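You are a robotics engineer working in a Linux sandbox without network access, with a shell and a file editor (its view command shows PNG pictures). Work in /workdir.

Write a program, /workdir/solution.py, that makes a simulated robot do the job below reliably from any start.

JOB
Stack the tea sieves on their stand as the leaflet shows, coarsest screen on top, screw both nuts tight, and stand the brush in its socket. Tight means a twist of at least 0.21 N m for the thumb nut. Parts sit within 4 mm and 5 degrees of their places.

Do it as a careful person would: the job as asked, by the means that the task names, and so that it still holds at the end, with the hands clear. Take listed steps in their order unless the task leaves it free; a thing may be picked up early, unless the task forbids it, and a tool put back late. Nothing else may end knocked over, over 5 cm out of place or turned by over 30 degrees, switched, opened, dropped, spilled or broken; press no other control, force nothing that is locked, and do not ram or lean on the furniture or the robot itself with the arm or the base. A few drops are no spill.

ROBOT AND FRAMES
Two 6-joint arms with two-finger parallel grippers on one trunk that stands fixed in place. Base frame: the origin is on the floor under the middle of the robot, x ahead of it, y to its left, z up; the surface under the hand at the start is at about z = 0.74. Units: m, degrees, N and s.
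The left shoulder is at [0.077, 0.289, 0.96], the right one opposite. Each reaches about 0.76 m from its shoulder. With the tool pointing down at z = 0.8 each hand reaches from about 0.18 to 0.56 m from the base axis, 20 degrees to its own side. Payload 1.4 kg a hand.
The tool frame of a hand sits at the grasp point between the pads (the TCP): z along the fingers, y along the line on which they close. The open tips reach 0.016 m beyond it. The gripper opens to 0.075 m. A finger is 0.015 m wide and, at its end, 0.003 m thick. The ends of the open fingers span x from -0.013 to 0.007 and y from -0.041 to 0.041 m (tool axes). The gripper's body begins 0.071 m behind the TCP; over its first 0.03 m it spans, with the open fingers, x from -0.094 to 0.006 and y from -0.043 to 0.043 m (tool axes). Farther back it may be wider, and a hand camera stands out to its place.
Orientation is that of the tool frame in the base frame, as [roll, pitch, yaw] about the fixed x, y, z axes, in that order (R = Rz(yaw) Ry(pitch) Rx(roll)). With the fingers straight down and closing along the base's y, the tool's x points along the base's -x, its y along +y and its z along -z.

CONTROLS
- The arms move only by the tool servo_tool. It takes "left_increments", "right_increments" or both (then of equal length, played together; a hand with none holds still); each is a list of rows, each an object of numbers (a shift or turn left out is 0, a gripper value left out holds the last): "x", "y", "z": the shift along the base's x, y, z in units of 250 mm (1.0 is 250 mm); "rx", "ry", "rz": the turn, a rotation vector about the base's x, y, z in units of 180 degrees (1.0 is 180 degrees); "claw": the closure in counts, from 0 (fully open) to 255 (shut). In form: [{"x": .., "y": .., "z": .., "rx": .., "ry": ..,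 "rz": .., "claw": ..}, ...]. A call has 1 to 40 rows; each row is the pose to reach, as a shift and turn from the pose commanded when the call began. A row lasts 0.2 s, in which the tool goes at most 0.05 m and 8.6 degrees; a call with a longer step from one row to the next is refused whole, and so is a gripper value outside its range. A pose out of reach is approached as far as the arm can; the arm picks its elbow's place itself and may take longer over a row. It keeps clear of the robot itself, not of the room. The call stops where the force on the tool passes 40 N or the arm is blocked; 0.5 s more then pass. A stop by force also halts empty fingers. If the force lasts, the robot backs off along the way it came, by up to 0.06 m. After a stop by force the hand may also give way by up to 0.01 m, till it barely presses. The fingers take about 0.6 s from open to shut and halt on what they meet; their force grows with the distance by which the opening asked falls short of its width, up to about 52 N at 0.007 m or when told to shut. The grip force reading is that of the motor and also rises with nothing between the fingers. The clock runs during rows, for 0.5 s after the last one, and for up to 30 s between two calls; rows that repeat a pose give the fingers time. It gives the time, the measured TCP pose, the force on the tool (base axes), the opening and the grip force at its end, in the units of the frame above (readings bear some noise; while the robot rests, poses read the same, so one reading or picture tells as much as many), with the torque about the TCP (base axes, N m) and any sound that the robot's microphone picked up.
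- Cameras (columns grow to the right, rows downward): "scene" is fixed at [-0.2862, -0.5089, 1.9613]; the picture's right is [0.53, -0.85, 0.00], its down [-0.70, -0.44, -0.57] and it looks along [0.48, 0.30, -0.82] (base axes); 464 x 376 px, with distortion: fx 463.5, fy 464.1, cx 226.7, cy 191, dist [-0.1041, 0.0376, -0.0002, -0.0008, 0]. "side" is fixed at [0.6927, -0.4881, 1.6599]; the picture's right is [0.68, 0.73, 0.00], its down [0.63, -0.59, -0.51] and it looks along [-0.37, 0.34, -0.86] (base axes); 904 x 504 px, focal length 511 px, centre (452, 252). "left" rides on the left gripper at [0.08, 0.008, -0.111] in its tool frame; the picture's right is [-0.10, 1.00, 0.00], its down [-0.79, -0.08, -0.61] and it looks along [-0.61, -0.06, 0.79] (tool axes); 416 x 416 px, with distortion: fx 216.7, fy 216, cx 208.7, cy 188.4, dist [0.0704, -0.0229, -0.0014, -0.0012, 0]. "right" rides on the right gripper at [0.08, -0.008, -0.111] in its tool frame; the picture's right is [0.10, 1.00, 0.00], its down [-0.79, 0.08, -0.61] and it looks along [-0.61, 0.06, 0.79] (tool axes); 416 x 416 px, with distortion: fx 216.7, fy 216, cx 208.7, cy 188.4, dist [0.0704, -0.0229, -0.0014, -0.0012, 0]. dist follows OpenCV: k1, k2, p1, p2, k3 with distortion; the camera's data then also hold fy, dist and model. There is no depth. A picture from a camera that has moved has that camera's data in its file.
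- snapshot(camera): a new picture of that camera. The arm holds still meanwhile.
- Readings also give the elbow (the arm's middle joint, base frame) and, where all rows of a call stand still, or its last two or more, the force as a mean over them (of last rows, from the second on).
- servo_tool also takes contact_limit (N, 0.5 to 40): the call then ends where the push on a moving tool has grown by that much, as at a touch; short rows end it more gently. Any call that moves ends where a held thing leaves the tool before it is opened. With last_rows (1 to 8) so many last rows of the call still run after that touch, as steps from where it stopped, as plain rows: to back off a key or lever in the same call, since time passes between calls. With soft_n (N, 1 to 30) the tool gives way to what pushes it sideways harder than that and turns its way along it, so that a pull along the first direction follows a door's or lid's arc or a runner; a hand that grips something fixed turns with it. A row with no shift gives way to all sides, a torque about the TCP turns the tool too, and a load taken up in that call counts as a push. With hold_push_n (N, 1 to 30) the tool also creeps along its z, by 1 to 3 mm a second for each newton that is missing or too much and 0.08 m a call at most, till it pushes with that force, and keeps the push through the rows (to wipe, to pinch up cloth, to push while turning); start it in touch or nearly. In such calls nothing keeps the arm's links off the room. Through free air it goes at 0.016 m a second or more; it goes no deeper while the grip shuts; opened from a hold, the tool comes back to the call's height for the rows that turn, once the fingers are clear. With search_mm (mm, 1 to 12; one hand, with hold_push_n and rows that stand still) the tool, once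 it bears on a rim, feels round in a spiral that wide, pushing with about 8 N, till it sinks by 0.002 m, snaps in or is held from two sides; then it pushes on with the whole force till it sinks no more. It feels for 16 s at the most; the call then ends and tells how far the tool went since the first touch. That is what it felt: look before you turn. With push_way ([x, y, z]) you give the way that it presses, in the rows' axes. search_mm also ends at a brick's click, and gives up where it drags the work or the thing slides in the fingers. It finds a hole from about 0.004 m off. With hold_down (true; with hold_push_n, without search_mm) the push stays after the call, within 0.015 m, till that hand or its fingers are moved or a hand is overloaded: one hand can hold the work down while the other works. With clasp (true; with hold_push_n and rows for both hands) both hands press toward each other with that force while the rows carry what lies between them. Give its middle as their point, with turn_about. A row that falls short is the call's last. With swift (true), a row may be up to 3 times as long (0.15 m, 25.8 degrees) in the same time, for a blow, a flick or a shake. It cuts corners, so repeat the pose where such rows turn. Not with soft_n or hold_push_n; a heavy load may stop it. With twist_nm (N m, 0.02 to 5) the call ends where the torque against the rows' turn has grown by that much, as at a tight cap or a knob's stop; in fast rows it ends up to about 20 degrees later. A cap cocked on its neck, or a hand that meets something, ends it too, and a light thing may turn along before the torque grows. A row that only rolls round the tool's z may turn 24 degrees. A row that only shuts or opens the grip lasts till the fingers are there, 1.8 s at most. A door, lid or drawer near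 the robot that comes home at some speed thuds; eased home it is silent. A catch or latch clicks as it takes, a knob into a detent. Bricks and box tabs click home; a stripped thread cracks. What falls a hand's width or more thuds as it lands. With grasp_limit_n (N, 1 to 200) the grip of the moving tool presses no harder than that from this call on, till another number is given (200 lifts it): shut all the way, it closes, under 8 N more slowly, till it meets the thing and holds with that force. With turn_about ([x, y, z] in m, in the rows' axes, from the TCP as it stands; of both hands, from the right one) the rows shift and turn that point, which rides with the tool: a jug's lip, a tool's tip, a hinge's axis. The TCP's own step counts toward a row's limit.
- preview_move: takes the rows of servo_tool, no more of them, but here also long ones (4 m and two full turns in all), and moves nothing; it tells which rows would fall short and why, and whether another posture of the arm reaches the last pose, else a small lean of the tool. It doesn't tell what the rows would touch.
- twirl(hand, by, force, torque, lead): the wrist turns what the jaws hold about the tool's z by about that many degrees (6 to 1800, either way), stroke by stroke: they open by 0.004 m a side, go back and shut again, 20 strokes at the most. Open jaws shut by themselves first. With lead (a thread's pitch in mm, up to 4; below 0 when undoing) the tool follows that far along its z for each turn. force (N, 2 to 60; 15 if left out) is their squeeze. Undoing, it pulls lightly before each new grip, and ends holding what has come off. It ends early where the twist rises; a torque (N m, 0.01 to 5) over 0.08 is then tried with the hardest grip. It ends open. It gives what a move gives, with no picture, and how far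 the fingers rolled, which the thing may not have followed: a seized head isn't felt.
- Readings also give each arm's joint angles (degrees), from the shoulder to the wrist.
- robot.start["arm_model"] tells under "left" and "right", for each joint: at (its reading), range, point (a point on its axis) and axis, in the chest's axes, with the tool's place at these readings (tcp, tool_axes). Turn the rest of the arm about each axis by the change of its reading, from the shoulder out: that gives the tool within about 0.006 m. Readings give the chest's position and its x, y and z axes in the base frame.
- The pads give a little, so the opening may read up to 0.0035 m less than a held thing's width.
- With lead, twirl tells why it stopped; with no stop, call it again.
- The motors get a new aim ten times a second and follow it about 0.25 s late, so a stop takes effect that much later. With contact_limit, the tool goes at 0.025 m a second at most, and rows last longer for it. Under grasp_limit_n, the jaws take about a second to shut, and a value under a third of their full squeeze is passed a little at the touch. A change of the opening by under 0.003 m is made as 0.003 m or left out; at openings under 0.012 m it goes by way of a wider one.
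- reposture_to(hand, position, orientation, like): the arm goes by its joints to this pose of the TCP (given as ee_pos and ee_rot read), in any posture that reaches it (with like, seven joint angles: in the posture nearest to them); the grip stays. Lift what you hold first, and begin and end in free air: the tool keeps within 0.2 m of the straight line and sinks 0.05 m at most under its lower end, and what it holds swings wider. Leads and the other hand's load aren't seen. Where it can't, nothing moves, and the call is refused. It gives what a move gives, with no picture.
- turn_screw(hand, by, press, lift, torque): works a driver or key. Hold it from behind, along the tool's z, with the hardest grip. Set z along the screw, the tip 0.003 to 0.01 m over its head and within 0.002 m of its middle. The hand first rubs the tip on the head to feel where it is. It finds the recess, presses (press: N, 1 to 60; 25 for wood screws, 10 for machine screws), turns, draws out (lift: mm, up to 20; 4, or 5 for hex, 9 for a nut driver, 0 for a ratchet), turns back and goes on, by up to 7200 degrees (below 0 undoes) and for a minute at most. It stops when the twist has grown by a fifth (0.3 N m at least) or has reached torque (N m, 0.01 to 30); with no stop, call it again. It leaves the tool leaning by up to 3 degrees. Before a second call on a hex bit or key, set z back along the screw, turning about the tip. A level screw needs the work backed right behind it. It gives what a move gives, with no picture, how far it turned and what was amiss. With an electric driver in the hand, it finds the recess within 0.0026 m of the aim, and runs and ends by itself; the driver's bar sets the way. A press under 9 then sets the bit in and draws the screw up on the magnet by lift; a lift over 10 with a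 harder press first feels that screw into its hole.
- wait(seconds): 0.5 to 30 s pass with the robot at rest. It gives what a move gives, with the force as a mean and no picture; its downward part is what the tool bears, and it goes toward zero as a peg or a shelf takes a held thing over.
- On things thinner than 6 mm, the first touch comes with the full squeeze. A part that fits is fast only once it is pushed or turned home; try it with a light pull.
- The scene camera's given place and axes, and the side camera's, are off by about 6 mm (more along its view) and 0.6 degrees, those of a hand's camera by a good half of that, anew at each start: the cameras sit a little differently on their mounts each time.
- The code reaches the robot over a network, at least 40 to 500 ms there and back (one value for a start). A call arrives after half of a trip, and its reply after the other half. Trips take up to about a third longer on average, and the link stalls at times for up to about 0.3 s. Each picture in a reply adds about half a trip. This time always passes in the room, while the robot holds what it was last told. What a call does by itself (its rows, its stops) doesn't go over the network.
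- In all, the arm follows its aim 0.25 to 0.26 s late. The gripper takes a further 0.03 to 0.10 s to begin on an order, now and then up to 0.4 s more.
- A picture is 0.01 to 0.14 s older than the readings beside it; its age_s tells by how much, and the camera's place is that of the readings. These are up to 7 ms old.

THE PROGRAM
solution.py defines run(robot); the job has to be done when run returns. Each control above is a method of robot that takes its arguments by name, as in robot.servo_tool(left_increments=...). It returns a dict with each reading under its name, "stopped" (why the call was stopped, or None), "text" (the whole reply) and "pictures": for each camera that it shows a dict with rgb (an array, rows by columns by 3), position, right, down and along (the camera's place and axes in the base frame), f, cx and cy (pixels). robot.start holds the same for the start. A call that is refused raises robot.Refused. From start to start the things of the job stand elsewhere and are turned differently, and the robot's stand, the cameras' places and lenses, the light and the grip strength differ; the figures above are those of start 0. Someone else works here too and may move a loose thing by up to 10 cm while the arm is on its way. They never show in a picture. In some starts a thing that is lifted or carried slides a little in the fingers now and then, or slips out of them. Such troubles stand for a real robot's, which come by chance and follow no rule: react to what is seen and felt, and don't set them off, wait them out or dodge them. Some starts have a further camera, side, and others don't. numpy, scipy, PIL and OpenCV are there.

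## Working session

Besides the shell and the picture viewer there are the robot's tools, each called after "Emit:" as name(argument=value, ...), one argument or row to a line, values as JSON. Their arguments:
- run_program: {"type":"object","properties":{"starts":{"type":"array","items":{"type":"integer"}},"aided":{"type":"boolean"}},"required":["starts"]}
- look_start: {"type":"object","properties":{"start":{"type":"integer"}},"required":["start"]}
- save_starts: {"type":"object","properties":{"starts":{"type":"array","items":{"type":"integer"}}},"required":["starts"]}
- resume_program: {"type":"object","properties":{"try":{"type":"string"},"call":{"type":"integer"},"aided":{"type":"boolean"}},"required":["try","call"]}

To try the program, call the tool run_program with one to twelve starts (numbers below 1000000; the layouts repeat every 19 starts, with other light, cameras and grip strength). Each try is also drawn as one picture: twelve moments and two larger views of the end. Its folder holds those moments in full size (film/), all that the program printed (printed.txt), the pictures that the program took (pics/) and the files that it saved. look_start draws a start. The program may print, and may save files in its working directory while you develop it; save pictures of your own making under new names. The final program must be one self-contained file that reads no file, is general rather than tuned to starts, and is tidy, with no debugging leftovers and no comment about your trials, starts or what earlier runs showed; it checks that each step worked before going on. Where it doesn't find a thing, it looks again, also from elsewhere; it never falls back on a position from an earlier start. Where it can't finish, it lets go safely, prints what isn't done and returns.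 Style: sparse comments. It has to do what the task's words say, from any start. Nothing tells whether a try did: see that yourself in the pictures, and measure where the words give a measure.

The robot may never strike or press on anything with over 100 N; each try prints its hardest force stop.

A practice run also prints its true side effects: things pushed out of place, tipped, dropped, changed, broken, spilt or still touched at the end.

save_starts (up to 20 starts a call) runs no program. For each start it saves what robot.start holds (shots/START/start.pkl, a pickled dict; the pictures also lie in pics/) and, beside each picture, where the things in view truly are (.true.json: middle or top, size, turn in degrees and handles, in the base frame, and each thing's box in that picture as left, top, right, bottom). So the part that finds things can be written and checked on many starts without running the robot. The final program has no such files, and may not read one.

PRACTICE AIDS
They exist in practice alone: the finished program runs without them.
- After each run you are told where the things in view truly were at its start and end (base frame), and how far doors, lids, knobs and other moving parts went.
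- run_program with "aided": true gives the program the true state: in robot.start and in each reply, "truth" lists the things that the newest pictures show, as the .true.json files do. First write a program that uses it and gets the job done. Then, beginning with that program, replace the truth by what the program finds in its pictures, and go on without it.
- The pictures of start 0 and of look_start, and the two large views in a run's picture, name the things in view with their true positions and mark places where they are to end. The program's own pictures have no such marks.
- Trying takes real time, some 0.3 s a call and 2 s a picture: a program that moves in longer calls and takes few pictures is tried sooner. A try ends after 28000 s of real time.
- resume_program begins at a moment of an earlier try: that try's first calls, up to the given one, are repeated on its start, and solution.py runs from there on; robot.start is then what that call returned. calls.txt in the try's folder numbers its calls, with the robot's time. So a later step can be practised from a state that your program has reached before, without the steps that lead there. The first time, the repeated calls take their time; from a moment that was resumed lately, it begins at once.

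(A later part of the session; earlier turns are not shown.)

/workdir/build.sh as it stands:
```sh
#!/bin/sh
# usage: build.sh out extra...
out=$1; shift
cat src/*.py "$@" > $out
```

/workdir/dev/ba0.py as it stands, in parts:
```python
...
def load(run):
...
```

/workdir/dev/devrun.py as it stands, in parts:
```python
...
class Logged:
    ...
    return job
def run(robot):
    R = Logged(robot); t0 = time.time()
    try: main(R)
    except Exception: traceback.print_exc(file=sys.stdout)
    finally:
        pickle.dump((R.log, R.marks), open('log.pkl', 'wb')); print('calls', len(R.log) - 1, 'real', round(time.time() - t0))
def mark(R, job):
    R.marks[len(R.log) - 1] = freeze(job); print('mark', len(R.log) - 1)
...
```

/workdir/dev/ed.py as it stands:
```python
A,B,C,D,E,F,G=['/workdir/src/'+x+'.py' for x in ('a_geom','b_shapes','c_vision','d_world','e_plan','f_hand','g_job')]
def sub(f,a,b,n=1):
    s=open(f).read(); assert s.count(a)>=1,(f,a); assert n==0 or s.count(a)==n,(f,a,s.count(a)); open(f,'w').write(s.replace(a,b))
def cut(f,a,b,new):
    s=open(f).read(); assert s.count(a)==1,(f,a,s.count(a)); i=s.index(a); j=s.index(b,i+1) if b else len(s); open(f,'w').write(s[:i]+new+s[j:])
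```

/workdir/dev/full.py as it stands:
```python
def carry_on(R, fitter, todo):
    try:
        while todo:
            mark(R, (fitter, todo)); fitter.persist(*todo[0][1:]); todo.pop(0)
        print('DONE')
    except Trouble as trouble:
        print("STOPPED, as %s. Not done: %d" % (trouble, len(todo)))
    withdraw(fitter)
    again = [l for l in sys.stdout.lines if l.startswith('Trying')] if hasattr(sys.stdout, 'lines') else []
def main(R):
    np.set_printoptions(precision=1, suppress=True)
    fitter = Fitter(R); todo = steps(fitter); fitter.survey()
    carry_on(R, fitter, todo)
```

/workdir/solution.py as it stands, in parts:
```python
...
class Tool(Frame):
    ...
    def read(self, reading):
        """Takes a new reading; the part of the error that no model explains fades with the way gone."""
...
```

```bash
cd /workdir; python - <<'EOF'
exec(open('/workdir/dev/ed.py').read())
cut('/workdir/dev/devrun.py','def run(robot):','def mark(','''class Tee:
    def __init__(s, R): s.R, s.real, s.f, s.line = R, sys.stdout, open('trace.txt', 'w'), ''
    def write(s, t):
        s.f.write(t); s.line += t
        if t.endswith('\\n'):
            if s.line[:1].isupper(): s.real.write('%d %s' % (len(s.R.log) - 1, s.line))
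            s.line = ''
    def flush(s): s.f.flush()
def run(robot):
    R = Logged(robot); t0 = time.time(); real, sys.stdout = sys.stdout, Tee(R)
    try: main(R)
    except Exception: traceback.print_exc(file=real)
    finally:
        sys.stdout.flush(); sys.stdout = real
        pickle.dump((R.log, R.marks), open('log.pkl', 'wb')); print('calls', len(R.log) - 1, 'real', round(time.time() - t0))
''')
sub('/workdir/dev/full.py',"    again = [l for l in sys.stdout.lines if l.startswith('Trying')] if hasattr(sys.stdout, 'lines') else []\n",'')
EOF
./build.sh solution.py dev/devrun.py dev/spy.py dev/full.py; python -m pyflakes solution.py 2>/dev/null | head; python -c "
import ast;ast.parse(open('solution.py').read())"; export OMP_NUM_THREADS=1; CODE=solution.py NOPIC=1 python dev/rp.py 018_start36 0 60 | head -20
```

```text
@12 survey, unknown: []
mark 12
@12 pan left [521. 288. 744.] tilt 30 az -4
DIVERGED at 22 servo_tool snapshot
```

Emit:
run_program(
  starts=[39,41,42,44,45,46,48,50,51,52,53,56],
  aided=true,
)

```text
start 39: the program ran to its end; ended at 929 s after 451 calls; force stops 0; side effects: none; picture: runs/019_start39/film.png
truly, at the start (base frame, m): sieve stand middle [0.442, 0.083, 0.825], turned -93.0 degrees; catch pan middle [0.464, 0.429, 0.759], turned 86.0 degrees; sieve ring middle [0.333, 0.439, 0.765], turned 86.0 degrees; fine screen middle [0.318, -0.268, 0.756], turned 22.0 degrees; sieve ring middle [0.323, 0.307, 0.765], turned 86.0 degrees; medium screen middle [0.448, -0.127, 0.756], turned 110.0 degrees; sieve ring middle [0.454, 0.297, 0.765], turned 86.0 degrees; coarse screen middle [0.322, -0.127, 0.756], turned 130.0 degrees; sieve lid middle [0.447, -0.252, 0.761], turned 90.0 degrees; clamp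 bar middle [0.31, 0.09, 0.761], turned -90.0 degrees; screen brush middle [0.254, 0.005, 0.794], turned 90.0 degrees; thumb nut middle [0.255, 0.165, 0.752], turned 90.0 degrees; thumb nut middle [0.255, 0.095, 0.752], turned 90.0 degrees; clamp tray middle [0.285, 0.09, 0.752], turned -90.0 degrees; screen tray middle [0.385, -0.19, 0.746], turned -90.0 degrees; ring tray middle [0.394, 0.368, 0.746], turned -94.0 degrees
truly, at the end (base frame, m): sieve stand middle [0.442, 0.083, 0.825], turned -93.0 degrees; catch pan middle [0.442, 0.083, 0.765], turned -83.0 degrees; sieve ring middle [0.442, 0.084, 0.861], turned 28.0 degrees; fine screen middle [0.444, 0.084, 0.795], turned -8.0 degrees; sieve ring middle [0.441, 0.084, 0.827], turned -10.0 degrees; medium screen middle [0.441, 0.085, 0.829], turned 141.0 degrees; sieve ring middle [0.442, 0.084, 0.793], turned 20.0 degrees; coarse screen middle [0.443, 0.084, 0.863], turned -173.0 degrees; sieve lid middle [0.442, 0.084, 0.891], turned 130.0 degrees; clamp bar middle [0.442, 0.084, 0.891], turned -93.0 degrees; screen brush middle [0.391, 0.007, 0.801], turned 9.0 degrees; thumb nut middle [0.438, 0.003, 0.904], turned -22.0 degrees; thumb nut middle [0.446, 0.163, 0.904], turned -166.0 degrees; ring tray middle [0.394, 0.368, 0.746], turned -94.0 degrees; screen tray middle [0.385, -0.19, 0.746], turned -90.0 degrees; clamp tray middle [0.284, 0.089, 0.752], turned -90.0 degrees
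448 DONE
calls 451 real 2845

start 41: the program ran to its end; ended at 1164 s after 656 calls; force stops 0; side effects: none; picture: runs/019_start41/film.png
truly, at the start (base frame, m): sieve stand middle [0.512, 0.105, 0.825], turned 91.0 degrees; catch pan middle [0.502, 0.432, 0.759], turned 86.0 degrees; sieve ring middle [0.37, 0.441, 0.765], turned 86.0 degrees; fine screen middle [0.367, -0.278, 0.756], turned 88.0 degrees; sieve ring middle [0.362, 0.309, 0.765], turned 86.0 degrees; medium screen middle [0.496, -0.156, 0.756], turned 108.0 degrees; sieve ring middle [0.494, 0.301, 0.765], turned 86.0 degrees; coarse screen middle [0.371, -0.153, 0.756], turned 128.0 degrees; sieve lid middle [0.492, -0.281, 0.761], turned 88.0 degrees; clamp bar middle [0.354, 0.077, 0.761], turned -91.0 degrees; screen brush middle [0.296, -0.007, 0.794], turned 89.0 degrees; thumb nut middle [0.3, 0.153, 0.752], turned 89.0 degrees; thumb nut middle [0.299, 0.083, 0.752], turned 89.0 degrees; clamp tray middle [0.329, 0.078, 0.752], turned -91.0 degrees; screen tray middle [0.432, -0.217, 0.746], turned -92.0 degrees; ring tray middle [0.432, 0.371, 0.746], turned -94.0 degrees
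truly, at the end (base frame, m): sieve stand middle [0.508, 0.107, 0.825], turned 93.0 degrees; catch pan middle [0.508, 0.108, 0.765], turned -76.0 degrees; sieve ring middle [0.508, 0.108, 0.861], turned 37.0 degrees; fine screen middle [0.51, 0.108, 0.795], turned 64.0 degrees; sieve ring middle [0.507, 0.108, 0.827], turned 32.0 degrees; medium screen middle [0.509, 0.107, 0.829], turned 138.0 degrees; sieve ring middle [0.508, 0.107, 0.793], turned 58.0 degrees; coarse screen middle [0.509, 0.107, 0.863], turned 149.0 degrees; sieve lid middle [0.508, 0.108, 0.891], turned 128.0 degrees; clamp bar middle [0.507, 0.106, 0.891], turned -87.0 degrees; screen brush middle [0.551, 0.187, 0.801], turned 110.0 degrees; thumb nut middle [0.511, 0.027, 0.904], turned -61.0 degrees; thumb nut middle [0.504, 0.187, 0.904], turned 94.0 degrees; ring tray middle [0.432, 0.371, 0.746], turned -94.0 degrees; screen tray middle [0.432, -0.217, 0.746], turned -92.0 degrees; clamp tray middle [0.328, 0.078, 0.752], turned -92.0 degrees
626 Trying again, as the brush doesn't sit right
655 DONE
calls 656 real 3963

start 42: the program ran to its end; ended at 1001 s after 541 calls; force stops 0; side effects: none; picture: runs/019_start42/film.png
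truly, at the start (base frame, m): sieve stand middle [0.443, 0.03, 0.825], turned -85.0 degrees; catch pan middle [0.449, 0.396, 0.759], turned 90.0 degrees; sieve ring middle [0.317, 0.396, 0.765], turned 90.0 degrees; fine screen middle [0.329, -0.303, 0.756], turned 92.0 degrees; sieve ring middle [0.317, 0.264, 0.765], turned 90.0 degrees; medium screen middle [0.45, -0.174, 0.756], turned 112.0 degrees; sieve ring middle [0.449, 0.264, 0.765], turned 90.0 degrees; coarse screen middle [0.324, -0.178, 0.756], turned 132.0 degrees; sieve lid middle [0.453, -0.298, 0.761], turned 92.0 degrees; clamp bar middle [0.31, 0.04, 0.761], turned -90.0 degrees; screen brush middle [0.254, -0.045, 0.794], turned 90.0 degrees; thumb nut middle [0.255, 0.115, 0.752], turned 90.0 degrees; thumb nut middle [0.255, 0.045, 0.752], turned 90.0 degrees; clamp tray middle [0.285, 0.04, 0.752], turned -90.0 degrees; screen tray middle [0.389, -0.238, 0.746], turned -88.0 degrees; ring tray middle [0.383, 0.33, 0.746], turned -90.0 degrees
truly, at the end (base frame, m): sieve stand middle [0.443, 0.03, 0.825], turned -86.0 degrees; catch pan middle [0.443, 0.031, 0.765], turned 19.0 degrees; sieve ring middle [0.445, 0.03, 0.861], turned 32.0 degrees; fine screen middle [0.444, 0.03, 0.795], turned 123.0 degrees; sieve ring middle [0.444, 0.031, 0.793], turned -5.0 degrees; medium screen middle [0.444, 0.03, 0.829], turned 116.0 degrees; sieve ring middle [0.445, 0.031, 0.827], turned 7.0 degrees; coarse screen middle [0.444, 0.029, 0.863], turned 143.0 degrees; sieve lid middle [0.444, 0.03, 0.891], turned 131.0 degrees; clamp bar middle [0.443, 0.031, 0.891], turned -86.0 degrees; screen brush middle [0.402, -0.051, 0.801], turned 10.0 degrees; thumb nut middle [0.449, -0.049, 0.904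], turned -34.0 degrees; thumb nut middle [0.437, 0.11, 0.904], turned -160.0 degrees; ring tray middle [0.383, 0.33, 0.746], turned -90.0 degrees; screen tray middle [0.389, -0.238, 0.746], turned -88.0 degrees; green t-shirt middle [0.567, 0.603, 0.777], its own corners (two of the hem, then the upper outer ends) [[0.557, 0.519, 0.742], [0.539, 0.61, 0.742], [0.668, 0.619, 0.741], [0.492, 0.545, 0.741]], the middle of its top edge [0.636, 0.691, 0.747], 17% lying open
538 DONE
calls 541 real 3124

start 44: the program ran to its end; ended at 497 s after 304 calls; force stops 0; side effects: none; picture: runs/019_start44/film.png
truly, at the start (base frame, m): sieve stand middle [0.429, 0.137, 0.825], turned -93.0 degrees; catch pan middle [0.455, 0.483, 0.759], turned 88.0 degrees; sieve ring middle [0.323, 0.486, 0.765], turned 88.0 degrees; fine screen middle [0.319, -0.23, 0.756], turned 100.0 degrees; sieve ring middle [0.319, 0.354, 0.765], turned 88.0 degrees; medium screen middle [0.421, -0.085, 0.756], turned 120.0 degrees; sieve ring middle [0.451, 0.351, 0.765], turned 88.0 degrees; coarse screen middle [0.297, -0.107, 0.756], turned 140.0 degrees; sieve lid middle [0.442, -0.208, 0.761], turned 100.0 degrees; clamp bar middle [0.31, 0.14, 0.761], turned -90.0 degrees; screen brush middle [0.254, 0.055, 0.794], turned 90.0 degrees; thumb nut middle [0.255, 0.215, 0.752], turned 90.0 degrees; thumb nut middle [0.255, 0.145, 0.752], turned 90.0 degrees; screen tray middle [0.37, -0.158, 0.746], turned -80.0 degrees; clamp tray middle [0.285, 0.14, 0.752], turned -90.0 degrees; ring tray middle [0.387, 0.419, 0.746], turned -92.0 degrees
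truly, at the end (base frame, m): sieve stand middle [0.429, 0.137, 0.825], turned -93.0 degrees; catch pan middle [0.429, 0.136, 0.765], turned -82.0 degrees; sieve ring middle [0.43, 0.136, 0.861], turned 21.0 degrees; fine screen middle [0.429, 0.135, 0.795], turned 150.0 degrees; sieve ring middle [0.43, 0.136, 0.827], turned -6.0 degrees; medium screen middle [0.43, 0.137, 0.829], turned 150.0 degrees; sieve ring middle [0.429, 0.136, 0.793], turned 15.0 degrees; coarse screen middle [0.429, 0.137, 0.863], turned 176.0 degrees; sieve lid middle [0.431, 0.136, 0.891], turned 136.0 degrees; clamp bar middle [0.429, 0.137, 0.891], turned -93.0 degrees; screen brush middle [0.254, 0.055, 0.794], turned 90.0 degrees; thumb nut middle [0.255, 0.215, 0.752], turned 90.0 degrees; thumb nut middle [0.424, 0.057, 0.911], turned -1.0 degrees; ring tray middle [0.387, 0.419, 0.746], turned -92.0 degrees; clamp tray middle [0.285, 0.14, 0.752], turned -90.0 degrees; screen tray middle [0.37, -0.158, 0.746], turned -80.0 degrees
239 Trying again, as the stand has been moved
248 Trying again, as the fingers lost the nut
257 Trying again, as the fingers lost the nut
266 Trying again, as the fingers lost the nut
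275 Trying again, as the fingers lost the nut
284 Trying again, as the fingers lost the nut
293 Trying again, as the fingers lost the nut
302 STOPPED, as the fingers lost the nut. Not done: 5
calls 304 real 999

start 45: the program ran to its end; ended at 975 s after 522 calls; force stops 0; side effects: none; picture: runs/019_start45/film.png
truly, at the start (base frame, m): sieve stand middle [0.501, 0.154, 0.825], turned -83.0 degrees; catch pan middle [0.501, 0.491, 0.759], turned 90.0 degrees; sieve ring middle [0.369, 0.491, 0.765], turned 90.0 degrees; fine screen middle [0.373, -0.202, 0.756], turned 89.0 degrees; sieve ring middle [0.369, 0.359, 0.765], turned 90.0 degrees; medium screen middle [0.5, -0.078, 0.756], turned 109.0 degrees; sieve ring middle [0.501, 0.359, 0.765], turned 90.0 degrees; coarse screen middle [0.374, -0.076, 0.756], turned 129.0 degrees; sieve lid middle [0.497, -0.203, 0.761], turned 89.0 degrees; clamp bar middle [0.357, 0.152, 0.761], turned -91.0 degrees; screen brush middle [0.3, 0.067, 0.794], turned 89.0 degrees; thumb nut middle [0.303, 0.227, 0.752], turned 89.0 degrees; thumb nut middle [0.302, 0.157, 0.752], turned 89.0 degrees; clamp tray middle [0.332, 0.152, 0.752], turned -91.0 degrees; screen tray middle [0.436, -0.14, 0.746], turned -91.0 degrees; ring tray middle [0.435, 0.425, 0.746], turned -90.0 degrees
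truly, at the end (base frame, m): sieve stand middle [0.5, 0.154, 0.825], turned -84.0 degrees; catch pan middle [0.5, 0.154, 0.765], turned -2.0 degrees; sieve ring middle [0.501, 0.154, 0.827], turned 4.0 degrees; fine screen middle [0.501, 0.155, 0.795], turned 140.0 degrees; sieve ring middle [0.501, 0.154, 0.793], turned 17.0 degrees; medium screen middle [0.503, 0.154, 0.829], turned 136.0 degrees; sieve ring middle [0.501, 0.154, 0.861], turned 73.0 degrees; coarse screen middle [0.5, 0.154, 0.863], turned 153.0 degrees; sieve lid middle [0.5, 0.154, 0.891], turned 129.0 degrees; clamp bar middle [0.501, 0.153, 0.891], turned -84.0 degrees; screen brush middle [0.3, 0.067, 0.794], turned 89.0 degrees; thumb nut middle [0.495, 0.233, 0.913], turned 103.0 degrees; thumb nut middle [0.509, 0.074, 0.904], turned 86.0 degrees; ring tray middle [0.435, 0.425, 0.746], turned -90.0 degrees; clamp tray middle [0.332, 0.152, 0.752], turned -91.0 degrees; screen tray middle [0.436, -0.14, 0.746], turned -91.0 degrees
58 Trying again, as the left hand was held up on its way
475 Trying again, as the nut doesn't sit right
521 STOPPED, as the nut can't be found. Not done: 4
calls 522 real 2568

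start 46: the program ran to its end; ended at 450 s after 280 calls; force stops 0; side effects: none; picture: runs/019_start46/film.png
truly, at the start (base frame, m): sieve stand middle [0.562, 0.155, 0.825], turned -92.0 degrees; catch pan middle [0.551, 0.491, 0.759], turned 90.0 degrees; sieve ring middle [0.419, 0.491, 0.765], turned 90.0 degrees; fine screen middle [0.429, -0.215, 0.756], turned 91.0 degrees; sieve ring middle [0.419, 0.359, 0.765], turned 90.0 degrees; medium screen middle [0.551, -0.087, 0.756], turned 111.0 degrees; sieve ring middle [0.551, 0.359, 0.765], turned 90.0 degrees; coarse screen middle [0.426, -0.09, 0.756], turned 131.0 degrees; sieve lid middle [0.554, -0.211, 0.761], turned 91.0 degrees; clamp bar middle [0.403, 0.155, 0.761], turned -86.0 degrees; screen brush middle [0.354, 0.066, 0.794], turned 94.0 degrees; thumb nut middle [0.343, 0.225, 0.752], turned 94.0 degrees; thumb nut middle [0.348, 0.156, 0.752], turned 94.0 degrees; clamp tray middle [0.378, 0.153, 0.752], turned -86.0 degrees; screen tray middle [0.49, -0.151, 0.746], turned -89.0 degrees; ring tray middle [0.485, 0.425, 0.746], turned -90.0 degrees
truly, at the end (base frame, m): sieve stand middle [0.562, 0.155, 0.825], turned -92.0 degrees; catch pan middle [0.562, 0.155, 0.765], turned 167.0 degrees; sieve ring middle [0.561, 0.155, 0.827], turned -1.0 degrees; fine screen middle [0.563, 0.155, 0.795], turned 138.0 degrees; sieve ring middle [0.562, 0.154, 0.793], turned 24.0 degrees; medium screen middle [0.563, 0.155, 0.829], turned 138.0 degrees; sieve ring middle [0.562, 0.155, 0.861], turned 53.0 degrees; coarse screen middle [0.564, 0.154, 0.863], turned 163.0 degrees; sieve lid middle [0.563, 0.155, 0.891], turned 145.0 degrees; clamp bar middle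 [0.562, 0.156, 0.891], turned -92.0 degrees; screen brush middle [0.354, 0.066, 0.794], turned 94.0 degrees; thumb nut middle [0.343, 0.225, 0.752], turned 94.0 degrees; thumb nut middle [0.559, 0.075, 0.911], turned 84.0 degrees; ring tray middle [0.485, 0.425, 0.746], turned -90.0 degrees; clamp tray middle [0.378, 0.153, 0.752], turned -86.0 degrees; screen tray middle [0.49, -0.151, 0.746], turned -89.0 degrees
279 Trying again, as no hand can turn the nut
279 Trying again, as no hand can turn the nut
279 Trying again, as no hand can turn the nut
279 Trying again, as no hand can turn the nut
279 Trying again, as no hand can turn the nut
279 Trying again, as no hand can turn the nut
279 Trying again, as no hand can turn the nut
279 STOPPED, as no hand can turn the nut. Not done: 5
calls 280 real 936

start 48: the program ran to its end; ended at 1004 s after 555 calls; force stops 0; side effects: none; picture: runs/019_start48/film.png
truly, at the start (base frame, m): sieve stand middle [0.49, 0.033, 0.825], turned -82.0 degrees; catch pan middle [0.501, 0.391, 0.759], turned 90.0 degrees; sieve ring middle [0.369, 0.391, 0.765], turned 90.0 degrees; fine screen middle [0.381, -0.311, 0.756], turned 94.0 degrees; sieve ring middle [0.369, 0.259, 0.765], turned 90.0 degrees; medium screen middle [0.498, -0.178, 0.756], turned 114.0 degrees; sieve ring middle [0.501, 0.259, 0.765], turned 90.0 degrees; coarse screen middle [0.373, -0.186, 0.756], turned 134.0 degrees; sieve lid middle [0.506, -0.302, 0.761], turned 94.0 degrees; clamp bar middle [0.36, 0.04, 0.761], turned -90.0 degrees; screen brush middle [0.304, -0.045, 0.794], turned 90.0 degrees; thumb nut middle [0.305, 0.115, 0.752], turned 90.0 degrees; thumb nut middle [0.305, 0.045, 0.752], turned 90.0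 degrees; clamp tray middle [0.335, 0.04, 0.752], turned -90.0 degrees; ring tray middle [0.435, 0.325, 0.746], turned -90.0 degrees; screen tray middle [0.44, -0.244, 0.746], turned -86.0 degrees
truly, at the end (base frame, m): sieve stand middle [0.49, 0.033, 0.825], turned -82.0 degrees; catch pan middle [0.49, 0.033, 0.765], turned 25.0 degrees; sieve ring middle [0.491, 0.033, 0.861], turned 38.0 degrees; fine screen middle [0.491, 0.033, 0.795], turned 116.0 degrees; sieve ring middle [0.491, 0.033, 0.827], turned 41.0 degrees; medium screen middle [0.491, 0.033, 0.829], turned 131.0 degrees; sieve ring middle [0.491, 0.033, 0.793], turned 28.0 degrees; coarse screen middle [0.49, 0.034, 0.863], turned 151.0 degrees; sieve lid middle [0.49, 0.034, 0.891], turned 131.0 degrees; clamp bar middle [0.489, 0.034, 0.891], turned -82.0 degrees; screen brush middle [0.454, -0.051, 0.801], turned 33.0 degrees; thumb nut middle [0.478, 0.112, 0.904], turned 89.0 degrees; thumb nut middle [0.501, -0.046, 0.904], turned 66.0 degrees; ring tray middle [0.435, 0.325, 0.746], turned -90.0 degrees; screen tray middle [0.44, -0.244, 0.746], turned -86.0 degrees; green t-shirt middle [0.617, 0.602, 0.777], its own corners (two of the hem, then the upper outer ends) [[0.607, 0.519, 0.742], [0.589, 0.609, 0.742], [0.718, 0.619, 0.741], [0.542, 0.545, 0.741]], the middle of its top edge [0.686, 0.69, 0.747], 17% lying open
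552 DONE
calls 555 real 3246

start 50: the program ran to its end; ended at 1172 s after 525 calls; force stops 0; side effects: none; picture: runs/019_start50/film.png
truly, at the start (base frame, m): sieve stand middle [0.458, 0.045, 0.825], turned -92.0 degrees; catch pan middle [0.456, 0.385, 0.759], turned 88.0 degrees; sieve ring middle [0.324, 0.391, 0.765], turned 88.0 degrees; fine screen middle [0.318, -0.322, 0.756], turned 90.0 degrees; sieve ring middle [0.319, 0.259, 0.765], turned 88.0 degrees; medium screen middle [0.443, -0.197, 0.756], turned 110.0 degrees; sieve ring middle [0.451, 0.253, 0.765], turned 88.0 degrees; coarse screen middle [0.318, -0.196, 0.756], turned 130.0 degrees; sieve lid middle [0.442, -0.322, 0.761], turned 90.0 degrees; clamp bar middle [0.31, 0.04, 0.761], turned -90.0 degrees; screen brush middle [0.254, -0.045, 0.794], turned 90.0 degrees; thumb nut middle [0.255, 0.115, 0.752], turned 90.0 degrees; thumb nut middle [0.255, 0.045, 0.752], turned 90.0 degrees; ring tray middle [0.388, 0.322, 0.746], turned -92.0 degrees; clamp tray middle [0.285, 0.04, 0.752], turned -90.0 degrees; screen tray middle [0.381, -0.259, 0.746], turned -90.0 degrees
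truly, at the end (base frame, m): sieve stand middle [0.458, 0.045, 0.825], turned -92.0 degrees; catch pan middle [0.458, 0.044, 0.765], turned 15.0 degrees; sieve ring middle [0.458, 0.044, 0.861], turned 31.0 degrees; fine screen middle [0.46, 0.044, 0.795], turned 134.0 degrees; sieve ring middle [0.459, 0.044, 0.827], turned 38.0 degrees; medium screen middle [0.459, 0.046, 0.829], turned 105.0 degrees; sieve ring middle [0.459, 0.044, 0.793], turned 117.0 degrees; coarse screen middle [0.458, 0.045, 0.863], turned 141.0 degrees; sieve lid middle [0.458, 0.044, 0.891], turned 131.0 degrees; clamp bar middle [0.457, 0.046, 0.891], turned -92.0 degrees; screen brush middle [0.408, -0.031, 0.801], turned 11.0 degrees; thumb nut middle [0.461, 0.125, 0.904], turned -174.0 degrees; thumb nut middle [0.455, -0.035, 0.904], turned -36.0 degrees; ring tray middle [0.388, 0.322, 0.746], turned -92.0 degrees; screen tray middle [0.381, -0.259, 0.746], turned -90.0 degrees; green t-shirt middle [0.567, 0.602, 0.777], its own corners (two of the hem, then the upper outer ends) [[0.557, 0.519, 0.742], [0.539, 0.609, 0.742], [0.668, 0.619, 0.741], [0.492, 0.545, 0.741]], the middle of its top edge [0.636, 0.69, 0.747], 17% lying open
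48 Trying again, as the ring slipped out of the fingers
119 Trying again, as the ring slipped out of the fingers
522 DONE
calls 525 real 3506

start 51: the program ran to its end; ended at 1022 s after 482 calls; force stops 0; side effects: none; picture: runs/019_start51/film.png
truly, at the start (base frame, m): sieve stand middle [0.438, 0.019, 0.825], turned -85.0 degrees; catch pan middle [0.457, 0.377, 0.759], turned 88.0 degrees; sieve ring middle [0.325, 0.381, 0.765], turned 88.0 degrees; fine screen middle [0.328, -0.301, 0.756], turned 89.0 degrees; sieve ring middle [0.321, 0.249, 0.765], turned 88.0 degrees; medium screen middle [0.456, -0.178, 0.756], turned 109.0 degrees; sieve ring middle [0.453, 0.245, 0.765], turned 88.0 degrees; coarse screen middle [0.33, -0.176, 0.756], turned 129.0 degrees; sieve lid middle [0.452, -0.303, 0.761], turned 89.0 degrees; clamp bar middle [0.31, 0.04, 0.761], turned -90.0 degrees; screen brush middle [0.254, -0.045, 0.794], turned 90.0 degrees; thumb nut middle [0.255, 0.115, 0.752], turned 90.0 degrees; thumb nut middle [0.255, 0.045, 0.752], turned 90.0 degrees; clamp tray middle [0.285, 0.04, 0.752], turned -90.0 degrees; screen tray middle [0.392, -0.239, 0.746], turned -91.0 degrees; ring tray middle [0.389, 0.313, 0.746], turned -92.0 degrees
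truly, at the end (base frame, m): sieve stand middle [0.438, 0.019, 0.825], turned -85.0 degrees; catch pan middle [0.438, 0.018, 0.765], turned 28.0 degrees; sieve ring middle [0.437, 0.018, 0.827], turned 11.0 degrees; fine screen middle [0.439, 0.018, 0.795], turned 122.0 degrees; sieve ring middle [0.437, 0.018, 0.861], turned 60.0 degrees; medium screen middle [0.438, 0.018, 0.829], turned 114.0 degrees; sieve ring middle [0.437, 0.018, 0.793], turned 24.0 degrees; coarse screen middle [0.438, 0.018, 0.863], turned 147.0 degrees; sieve lid middle [0.438, 0.017, 0.891], turned 131.0 degrees; clamp bar middle [0.438, 0.02, 0.891], turned -85.0 degrees; screen brush middle [0.398, -0.063, 0.801], turned 16.0 degrees; thumb nut middle [0.431, 0.098, 0.904], turned 176.0 degrees; thumb nut middle [0.445, -0.061, 0.904], turned -28.0 degrees; ring tray middle [0.389, 0.313, 0.746], turned -92.0 degrees; screen tray middle [0.392, -0.24, 0.746], turned -91.0 degrees; green t-shirt middle [0.567, 0.602, 0.777], its own corners (two of the hem, then the upper outer ends) [[0.557, 0.519, 0.742], [0.539, 0.609, 0.742], [0.668, 0.619, 0.741], [0.492, 0.545, 0.741]], the middle of its top edge [0.636, 0.69, 0.747], 17% lying open
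81 Trying again, as the left hand was held up on its way
479 DONE
calls 482 real 2960

start 52: the program ran to its end; ended at 1054 s after 454 calls; force stops 0; side effects: none; picture: runs/019_start52/film.png
truly, at the start (base frame, m): sieve stand middle [0.442, 0.023, 0.825], turned -93.0 degrees; catch pan middle [0.451, 0.391, 0.759], turned 90.0 degrees; sieve ring middle [0.319, 0.391, 0.765], turned 90.0 degrees; fine screen middle [0.321, -0.331, 0.756], turned 92.0 degrees; sieve ring middle [0.319, 0.259, 0.765], turned 90.0 degrees; medium screen middle [0.443, -0.202, 0.756], turned 112.0 degrees; sieve ring middle [0.451, 0.259, 0.765], turned 90.0 degrees; coarse screen middle [0.317, -0.205, 0.756], turned 132.0 degrees; sieve lid middle [0.445, -0.326, 0.761], turned 92.0 degrees; clamp bar middle [0.306, 0.036, 0.761], turned -91.0 degrees; screen brush middle [0.248, -0.048, 0.794], turned 89.0 degrees; thumb nut middle [0.252, 0.112, 0.752], turned 89.0 degrees; thumb nut middle [0.251, 0.042, 0.752], turned 89.0 degrees; clamp tray middle [0.281, 0.036, 0.752], turned -91.0 degrees; ring tray middle [0.385, 0.325, 0.746], turned -90.0 degrees; screen tray middle [0.382, -0.266, 0.746], turned -88.0 degrees
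truly, at the end (base frame, m): sieve stand middle [0.442, 0.023, 0.825], turned -93.0 degrees; catch pan middle [0.442, 0.022, 0.765], turned 15.0 degrees; sieve ring middle [0.444, 0.022, 0.861], turned 38.0 degrees; fine screen middle [0.444, 0.023, 0.795], turned 127.0 degrees; sieve ring middle [0.443, 0.022, 0.793], turned 80.0 degrees; medium screen middle [0.443, 0.02, 0.829], turned 111.0 degrees; sieve ring middle [0.443, 0.022, 0.827], turned 36.0 degrees; coarse screen middle [0.444, 0.022, 0.863], turned 141.0 degrees; sieve lid middle [0.444, 0.022, 0.891], turned 135.0 degrees; clamp bar middle [0.443, 0.022, 0.891], turned -93.0 degrees; screen brush middle [0.39, -0.053, 0.801], turned 15.0 degrees; thumb nut middle [0.446, 0.103, 0.904], turned -173.0 degrees; thumb nut middle [0.437, -0.057, 0.904], turned -31.0 degrees; ring tray middle [0.385, 0.325, 0.746], turned -90.0 degrees; screen tray middle [0.382, -0.266, 0.746], turned -88.0 degrees; green t-shirt middle [0.567, 0.602, 0.777], its own corners (two of the hem, then the upper outer ends) [[0.557, 0.519, 0.742], [0.539, 0.609, 0.742], [0.668, 0.619, 0.741], [0.492, 0.545, 0.741]], the middle of its top edge [0.636, 0.69, 0.747], 17% lying open
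451 DONE
calls 454 real 3215

start 53: the program ran to its end; ended at 985 s after 466 calls; force stops 0; side effects: none; picture: runs/019_start53/film.png
truly, at the start (base frame, m): sieve stand middle [0.533, -0.012, 0.825], turned -88.0 degrees; catch pan middle [0.556, 0.351, 0.759], turned 94.0 degrees; sieve ring middle [0.424, 0.341, 0.765], turned 94.0 degrees; fine screen middle [0.429, -0.383, 0.756], turned 99.0 degrees; sieve ring middle [0.434, 0.209, 0.765], turned 94.0 degrees; medium screen middle [0.535, -0.24, 0.756], turned 119.0 degrees; sieve ring middle [0.566, 0.219, 0.765], turned 94.0 degrees; coarse screen middle [0.411, -0.259, 0.756], turned 139.0 degrees; sieve lid middle [0.552, -0.364, 0.761], turned 99.0 degrees; clamp bar middle [0.41, -0.01, 0.761], turned -90.0 degrees; screen brush middle [0.354, -0.095, 0.794], turned 90.0 degrees; thumb nut middle [0.355, 0.065, 0.752], turned 90.0 degrees; thumb nut middle [0.355, -0.005, 0.752], turned 90.0 degrees; clamp tray middle [0.385, -0.01, 0.752], turned -90.0 degrees; ring tray middle [0.495, 0.28, 0.746], turned -86.0 degrees; screen tray middle [0.482, -0.312, 0.746], turned -81.0 degrees
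truly, at the end (base frame, m): sieve stand middle [0.533, -0.012, 0.825], turned -88.0 degrees; catch pan middle [0.532, -0.012, 0.765], turned 22.0 degrees; sieve ring middle [0.533, -0.011, 0.861], turned 24.0 degrees; fine screen middle [0.533, -0.012, 0.795], turned 123.0 degrees; sieve ring middle [0.533, -0.011, 0.827], turned 51.0 degrees; medium screen middle [0.533, -0.011, 0.829], turned 131.0 degrees; sieve ring middle [0.532, -0.011, 0.793], turned 29.0 degrees; coarse screen middle [0.533, -0.01, 0.863], turned 159.0 degrees; sieve lid middle [0.533, -0.011, 0.891], turned 138.0 degrees; clamp bar middle [0.532, -0.012, 0.891], turned -88.0 degrees; screen brush middle [0.488, -0.092, 0.801], turned 38.0 degrees; thumb nut middle [0.536, -0.092, 0.904], turned 55.0 degrees; thumb nut middle [0.53, 0.068, 0.904], turned 63.0 degrees; screen tray middle [0.482, -0.312, 0.746], turned -81.0 degrees; ring tray middle [0.495, 0.28, 0.746], turned -86.0 degrees
463 DONE
calls 466 real 3005

start 56: the program ran to its end; ended at 649 s after 378 calls; force stops 0; side effects: none; picture: runs/019_start56/film.png
truly, at the start (base frame, m): sieve stand middle [0.547, 0.028, 0.825], turned -85.0 degrees; catch pan middle [0.551, 0.391, 0.759], turned 90.0 degrees; sieve ring middle [0.419, 0.391, 0.765], turned 90.0 degrees; fine screen middle [0.424, -0.31, 0.756], turned 92.0 degrees; sieve ring middle [0.419, 0.259, 0.765], turned 90.0 degrees; medium screen middle [0.545, -0.181, 0.756], turned 112.0 degrees; sieve ring middle [0.551, 0.259, 0.765], turned 90.0 degrees; coarse screen middle [0.419, -0.185, 0.756], turned 132.0 degrees; sieve lid middle [0.548, -0.305, 0.761], turned 92.0 degrees; clamp bar middle [0.41, 0.04, 0.761],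 turned -90.0 degrees; screen brush middle [0.354, -0.045, 0.794], turned 90.0 degrees; thumb nut middle [0.355, 0.115, 0.752], turned 90.0 degrees; thumb nut middle [0.355, 0.045, 0.752], turned 90.0 degrees; clamp tray middle [0.385, 0.04, 0.752], turned -90.0 degrees; screen tray middle [0.484, -0.246, 0.746], turned -88.0 degrees; ring tray middle [0.485, 0.325, 0.746], turned -90.0 degrees
truly, at the end (base frame, m): sieve stand middle [0.547, 0.028, 0.825], turned -85.0 degrees; catch pan middle [0.546, 0.029, 0.765], turned 23.0 degrees; sieve ring middle [0.545, 0.03, 0.861], turned 52.0 degrees; fine screen middle [0.548, 0.03, 0.795], turned 118.0 degrees; sieve ring middle [0.545, 0.03, 0.827], turned 39.0 degrees; medium screen middle [0.547, 0.029, 0.829], turned 121.0 degrees; sieve ring middle [0.546, 0.03, 0.793], turned 23.0 degrees; coarse screen middle [0.546, 0.03, 0.863], turned 144.0 degrees; sieve lid middle [0.546, 0.03, 0.891], turned 111.0 degrees; clamp bar middle [0.547, 0.029, 0.891], turned -85.0 degrees; screen brush middle [0.341, -0.04, 0.795], turned 83.0 degrees; thumb nut middle [0.352, 0.117, 0.752], turned 88.0 degrees; thumb nut middle [0.46, -0.039, 0.748], turned -7.0 degrees; ring tray middle [0.485, 0.325, 0.746], turned -90.0 degrees; screen tray middle [0.484, -0.246, 0.746], turned -88.0 degrees
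206 Trying again, as the right hand was held up on its way
254 Trying again, as the left hand was held up on its way
323 Trying again, as the nut doesn't sit right
377 STOPPED, as the nut can't be found. Not done: 6
calls 378 real 1439
```

```bash
cd /workdir
export OMP_NUM_THREADS=1; python - <<'EOF'
import pickle,numpy as np
for s in (39,41,42,44,45,46,48,50,51,52,53,56):
    LOG,M=pickle.load(open(f'runs/019_start{s}/log.pkl','rb'))
    base=set(LOG[1][2])|{'pictures','truth'}
    for k,(n,kw,r) in enumerate(LOG):
        if k==0 or n=='snapshot': continue
        extra={a:b for a,b in r.items() if a not in base and 'joints allow' not in a and 'mean' not in a}
        if (r.get('stopped') and 'torque' not in r['stopped']) or extra: print(s,k,[a[:-11] for a in kw if 'incr' in a],(r['stopped'] or '')[:120],str(extra)[:260])
EOF
```

```text
39 284 ['right'] stopped in row 16 (right hand): the torque grew by the amount asked; the commanded pose is now the measured one {'stopped in row 16 (right hand)': 'the torque grew by the amount asked; the commanded pose is now the measured one'}
39 372 ['left'] stopped in row 5 (left hand): the torque grew by the amount asked; the commanded pose is now the measured one {'stopped in row 5 (left hand)': 'the torque grew by the amount asked; the commanded pose is now the measured one'}
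41 283 ['left'] stopped in row 4 (left hand): the torque grew by the amount asked; the commanded pose is now the measured one {'stopped in row 4 (left hand)': 'the torque grew by the amount asked; the commanded pose is now the measured one'}
41 388 ['right'] stopped in row 11 (right hand): the torque grew by the amount asked; the commanded pose is now the measured one {'stopped in row 11 (right hand)': 'the torque grew by the amount asked; the commanded pose is now the measured one'}
41 610 ['left']  {'the left forearm leant on something, up to 23 N': ''}
42 293 ['right'] stopped in row 4 (right hand): the torque grew by the amount asked; the commanded pose is now the measured one {'stopped in row 4 (right hand)': 'the torque grew by the amount asked; the commanded pose is now the measured one'}
42 383 ['left'] stopped in row 2 (left hand): the torque grew by the amount asked; the commanded pose is now the measured one {'stopped in row 2 (left hand)': 'the torque grew by the amount asked; the commanded pose is now the measured one'}
45 58 ['left']  {'left hand out of reach, approached as far as the arm can': 'row 6 (row 6: joint 4, 6 at its end (1 is at the shoulder); short by 0.001 m and 10.0 degrees)'}
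45 322 ['left'] stopped in row 4 (left hand): the torque grew by the amount asked; the commanded pose is now the measured one {'stopped in row 4 (left hand)': 'the torque grew by the amount asked; the commanded pose is now the measured one'}
45 347 ['left']  {'left hand out of reach, approached as far as the arm can': "row 1 (row 1: the arm can't take that pose from this posture; short by 0.0 m and 4.0 degrees)"}
48 473 ['left'] stopped in row 4 (left hand): the torque grew by the amount asked; the commanded pose is now the measured one {'stopped in row 4 (left hand)': 'the torque grew by the amount asked; the commanded pose is now the measured one'}
50 48 ['left'] stopped in row 6 (left hand): the held thing left the tool; the commanded pose is now the measured one {'stopped in row 6 (left hand)': 'the held thing left the tool; the commanded pose is now the measured one'}
50 119 ['left'] stopped in row 3 (left hand): the held thing left the tool; the commanded pose is now the measured one {'stopped in row 3 (left hand)': 'the held thing left the tool; the commanded pose is now the measured one'}
50 441 ['left'] stopped in row 5 (left hand): the torque grew by the amount asked; the commanded pose is now the measured one {'stopped in row 5 (left hand)': 'the torque grew by the amount asked; the commanded pose is now the measured one'}
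51 81 ['left']  {'left hand out of reach, approached as far as the arm can': "row 6 (row 6: the arm would meet the robot's body; short by 0.013 m and 4.0 degrees)"}
51 307 ['right'] stopped in row 16 (right hand): the torque grew by the amount asked; the commanded pose is now the measured one {'stopped in row 16 (right hand)': 'the torque grew by the amount asked; the commanded pose is now the measured one'}
51 398 ['left'] stopped in row 16 (left hand): the torque grew by the amount asked; the commanded pose is now the measured one {'stopped in row 16 (left hand)': 'the torque grew by the amount asked; the commanded pose is now the measured one'}
52 273 ['right'] stopped in row 4 (right hand): the torque grew by the amount asked; the commanded pose is now the measured one {'stopped in row 4 (right hand)': 'the torque grew by the amount asked; the commanded pose is now the measured one'}
52 364 ['left'] stopped in row 4 (left hand): the torque grew by the amount asked; the commanded pose is now the measured one {'stopped in row 4 (left hand)': 'the torque grew by the amount asked; the commanded pose is now the measured one'}
53 279 ['right'] stopped in row 16 (right hand): the torque grew by the amount asked; the commanded pose is now the measured one {'stopped in row 16 (right hand)': 'the torque grew by the amount asked; the commanded pose is now the measured one'}
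53 392 ['left'] stopped in row 4 (left hand): the torque grew by the amount asked; the commanded pose is now the measured one {'stopped in row 4 (left hand)': 'the torque grew by the amount asked; the commanded pose is now the measured one'}
```

```bash
cd /workdir; for s in 44 45 46 56; do echo == $s; grep -v "stroke\|wring" runs/019_start$s/trace.txt | tail -n +$(grep -v "stroke\|wring" runs/019_start$s/trace.txt | grep -n " bar " | head -1 | cut -d: -f1) | cut -c1-140 | head -48; done
```

```text
== 44
@180 bar left [308. 142. 755.] tilt 14 az -89
   @189 held 0.0374 0.88 tilt 0.9 ('T', 306, 140, 795, -89.0, 0)
   @190 over [ 1.9 -2.3 44.9] tilt 0.1 az -94 roll 0
      @202 touch [-0.2  0.2 17.6] tilt 0.2 0.89 0.89 ('T', 430, 137, 909, -93.0, 0) 1.0
      @203 down [-0.4  0.4  4.7] tilt 0.3 0.89 0.89 ('T', 430, 137, 897, -93.0, 0) 0.7
   @206 left True [-0.7  0.3  0.2] tilt 0.2 0.97 0.93 ('T', 429, 137, 891, -93.0, 0)
mark 206
@206 nut right [256. 148. 744.] tilt 22 az 139
   @217 held 0.0285 1.00 tilt 1.0 ('T', 255, 144, 781, 92.0, 0)
   @218 over [ 1.6  0.6 28.6] tilt 0.3 az 45 roll 0
      @229 touch [ 1.4 -0.5  2.7] tilt 0.1 0.63 0.90 ('T', 424, 57, 911, -1.0, 0) 2.5
      @230 down [ 1.5 -0.4  2.6] tilt 0.1 0.63 0.90 ('T', 424, 57, 911, -1.0, 0) 3.6
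      @231 down [ 0.7 -2.   2.2] tilt 0.3 0.63 0.90 ('T', 424, 57, 911, -1.0, 0) 5.3
   @234 left True [ 0.5 -0.7  0.7] tilt 0.2 0.61 0.94 ('T', 424, 57, 911, -1.0, 0)
mark 234
@234 screw right tilt 22 80 196
@237 find stand
Trying again, as the stand has been moved
@239 screw left tilt 22 202 322
Trying again, as the fingers lost the nut
@249 screw left tilt 22 200 320
Trying again, as the fingers lost the nut
@258 screw left tilt 22 202 322
Trying again, as the fingers lost the nut
@267 screw left tilt 22 202 322
Trying again, as the fingers lost the nut
@276 screw left tilt 22 200 320
Trying again, as the fingers lost the nut
@285 screw left tilt 22 202 322
Trying again, as the fingers lost the nut
@294 screw left tilt 22 200 320
STOPPED, as the fingers lost the nut. Not done: 5
== 45
@225 bar left [361. 150. 753.] tilt 22 az -90
   @233 held 0.0372 0.85 tilt 0.7 ('T', 351, 153, 793, -91.0, 0)
   @234 over [-0.8 -2.8 44.8] tilt 3.1 az -84 roll 3
      @244 touch [ 1.1  0.7 17.2] tilt 3.1 0.86 - ('T', 501, 155, 908, -84.0, 3) 0.2
      @245 down [1.1 0.5 6.5] tilt 3.1 0.86 - ('T', 501, 155, 897, -84.0, 3) 1.3
   @248 left True [2.1 1.1 0.3] tilt 0.5 0.97 - ('T', 501, 153, 891, -84.0, 0)
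mark 248
@248 nut left [307. 154. 742.] tilt 22 az -36
   @256 held 0.029 0.80 tilt 1.2 ('T', 299, 159, 784, 90.0, 1)
   @257 over [-2.  -1.6 27.5] tilt 0.6 az -24 roll 0
      @268 touch [-0.4  0.2  5.8] tilt 0.5 0.71 0.92 ('T', 508, 77, 918, 103.0, 2) 2.0
      @269 drag [3.7 0.  4.6] tilt 0.7 0.71 0.92 ('T', 509, 74, 916, 103.0, 2) -0.6
      @270 back [2.4 1.  3.5] tilt 0.7 0.71 0.92 ('T', 509, 74, 915, 103.0, 2) 0.6
      @271 down [ 2.   1.6 -0.2] tilt 0.8 0.71 0.92 ('T', 510, 75, 911, 104.0, 0) 2.1
   @274 left True [ 0.8  0.9 -1.2] tilt 0.2 0.74 0.91 ('T', 510, 75, 911, 104.0, 0)
mark 274
@274 screw left tilt 30 2 122
mark 349
@349 nut left [309. 227. 744.] tilt 14 az -30
   @360 held 0.0288 0.68 tilt 2.2 ('T', 303, 228, 792, 90.0, 0)
   @361 over [ 0.4 -0.1 35.6] tilt 0.9 az -11 roll 0
      @375 touch [0.7 3.3 9. ] tilt 1.3 0.73 0.90 ('T', 496, 234, 917, 108.0, 11) 4.9
      @376 drag [0.7 2.8 8.8] tilt 3.1 0.73 0.90 ('T', 496, 233, 917, 108.0, 9) 3.8
      @377 back [0.8 3.2 8.7] tilt 2.2 0.73 0.90 ('T', 496, 233, 917, 108.0, 10) 2.8
      @386 touch [2.1 5.6 7.7] tilt 1.4 0.60 0.90 ('T', 497, 232, 916, 106.0, 22) 4.4
      @387 drag [0.4 1.8 3.9] tilt 2.2 0.60 0.90 ('T', 493, 233, 912, 107.0, 21) 0.7
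      @388 back [0.6 2.  3.8] tilt 1.6 0.60 0.90 ('T', 494, 233, 912, 106.0, 21) -1.7
      @398 touch [-0.2  2.   3.9] tilt 0.9 0.31! 0.90 ('T', 494, 233, 912, 106.0, 22) 3.8
      @399 drag [2.2 1.7 4. ] tilt 0.2 0.31! 0.90 ('T', 494, 233, 912, 106.0, 22) 0.4
      @400 back [0.4 1.5 4.2] tilt 1.0 0.31! 0.90 ('T', 494, 233, 912, 106.0, 21) 3.0
      @407 touch [2.9 3.6 7.4] tilt 1.2 0.37! 0.90 ('T', 496, 231, 916, 106.0, 21) 3.8
      @408 drag [-1.1  4.1  3.9] tilt 1.1 0.37! 0.90 ('T', 495, 233, 913, 104.0, 28) 2.6
      @409 back [1.6 3.4 3.8] tilt 1.2 0.37! 0.90 ('T', 495, 233, 913, 105.0, 28) 4.5
      @424 touch [0.2 3.7 4.1] tilt 1.0 0.38! 0.90 ('T', 495, 233, 913, 104.0, 29) 4.0
      @425 drag [2.3 2.5 4.1] tilt 1.8 0.38! 0.90 ('T', 494, 233, 913, 105.0, 28) 2.8
      @426 back [1.  3.3 4.1] tilt 1.4 0.38! 0.90 ('T', 495, 233, 913, 105.0, 28) 0.1
      @436 touch [-0.1 -0.9 11.9] tilt 1.2 0.36! 0.87 ('T', 490, 232, 921, 104.0, 28) 6.8
      @437 drag [-0.   5.1  3.6] tilt 0.5 0.36! 0.87 ('T', 495, 233, 913, 103.0, 33) -3.1
      @438 back [0.6 4.8 3.9] tilt 1.1 0.36! 0.87 ('T', 495, 233, 913, 103.0, 32) 4.1
      @448 touch [2.  4.2 3.9] tilt 0.8 0.50! 0.91 ('T', 495, 233, 913, 103.0, 33) 3.9
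      @449 drag [-0.   4.3  4.1] tilt 2.4 0.50! 0.91 ('T', 495, 233, 913, 103.0, 31) 3.0
      @450 back [2.1 3.8 3.5] tilt 1.8 0.50! 0.91 ('T', 495, 233, 913, 103.0, 31) -0.5
      @451 down [1.1 4.3 3.6] tilt 1.8 0.50! 0.91 ('T', 495, 233, 913, 103.0, 32) 3.9
      @452 down [1.3 4.3 3.4] tilt 1.8 0.50! 0.91 ('T', 495, 233, 913, 103.0, 32) 7.1
      @462 touch [0.8 4.3 3.7] tilt 1.3 0.36! 0.90 ('T', 495, 233, 913, 103.0, 32) 2.3
      @463 drag [3.5 3.7 3.6] tilt 1.3 0.36! 0.90 ('T', 495, 233, 913, 104.0, 32) 0.8
      @464 back [1.1 4.2 3.5] tilt 1.5 0.36! 0.90 ('T', 495, 233, 913, 104.0, 32) 3.9
      @465 down [0.9 4.2 3.4] tilt 1.5 0.36! 0.90 ('T', 495, 233, 913, 104.0, 32) 5.7
== 46
@230 bar left [411. 156. 756.] tilt 36 az -85
   @240 held 0.0374 0.94 tilt 0.4 ('T', 404, 155, 793, -86.0, 0)
   @241 over [ 0.6 -1.1 45.9] tilt 8.8 az -98 roll 9
      @251 touch [-0.3 -0.2 16. ] tilt 8.7 0.93 - ('T', 562, 155, 907, -92.0, 9) -1.7
      @252 down [-0.2 -0.2 11.1] tilt 8.6 0.93 - ('T', 562, 155, 901, -92.0, 9) 0.0
   @255 left True [ 0.1  0.2 -0.4] tilt 0.2 0.97 - ('T', 562, 155, 891, -92.0, 0)
mark 255
@255 nut left [356. 157. 744.] tilt 30 az -23
   @263 held 0.0292 0.58! tilt 0.5 ('T', 345, 156, 785, 94.0, 1)
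   @264 over [ 0.1 -2.1 29.5] tilt 0.1 az -32 roll 0
      @274 touch [-0.1  0.1  2.1] tilt 0.1 0.67 0.92 ('T', 559, 75, 911, 84.0, 0) 1.4
      @275 down [-0.1  0.1  2.2] tilt 0.2 0.67 0.92 ('T', 559, 75, 911, 84.0, 0) 1.4
      @276 down [-0.   0.1  2. ] tilt 0.3 0.67 0.92 ('T', 559, 75, 911, 84.0, 0) 2.3
   @279 left True [0.1 0.3 0. ] tilt 0.2 0.60 0.94 ('T', 559, 75, 911, 84.0, 0)
mark 279
Trying again, as no hand can turn the nut
Trying again, as no hand can turn the nut
Trying again, as no hand can turn the nut
Trying again, as no hand can turn the nut
Trying again, as no hand can turn the nut
Trying again, as no hand can turn the nut
Trying again, as no hand can turn the nut
STOPPED, as no hand can turn the nut. Not done: 5
== 56
@235 bar left [425.  43. 756.] tilt 30 az -90
   @243 held 0.0373 0.94 tilt 0.6 ('T', 407, 42, 792, -90.0, 1)
   @244 over [-0.3 -2.6 48.4] tilt 9.0 az -91 roll 9
@249 find stand
Trying again, as the left hand was held up on its way
   @256 over [-1.   0.8 23.9] tilt 0.4 az -90 roll 0
@263 bar left [425.  44. 756.] tilt 42 az -90
   @271 held 0.0373 0.85 tilt 0.9 ('T', 413, 43, 793, -90.0, 1)
   @272 over [-0.1 -4.9 44.8] tilt 5.7 az -90 roll 6
      @281 touch [-0.3  0.4 18.3] tilt 6.2 0.96 - ('T', 546, 28, 909, -85.0, 6) 0.9
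      @282 down [-0.7  0.7  9.4] tilt 6.3 0.96 - ('T', 547, 29, 900, -85.0, 6) -0.5
      @283 down [-0.9  0.7  7.4] tilt 6.4 0.96 - ('T', 546, 29, 898, -85.0, 6) 1.0
   @286 left True [-0.5  0.2  0.7] tilt 0.3 0.96 - ('T', 547, 29, 891, -85.0, 0)
mark 286
@286 nut right [367.  44. 743.] tilt 30 az 32
   @296 held 0.0289 0.84 tilt 1.6 ('T', 353, 44, 782, 90.0, 1)
   @297 over [-1.6 -3.8 30. ] tilt 0.3 az 28 roll 0
      @311 touch [  3.  -10.5   6.7] tilt 0.7 0.69 0.88 ('T', 543, -55, 918, 79.0, 4) 5.4
      @312 drag [  3.  -12.3  -0. ] tilt 2.3 0.69 0.88 ('T', 541, -55, 912, 75.0, 6) 8.1
      @313 back [  2.6 -11.8  -0.2] tilt 2.1 0.69 0.88 ('T', 541, -55, 912, 75.0, 6) 7.6
   @323 left False [ 1.2 -1.2  0. ] tilt 0.0 0.09! - ('T', 460, -39, 748, -7.0, 0)
Trying again, as the nut doesn't sit right
@323 find nut
STOPPED, as the nut can't be found. Not done: 6
```

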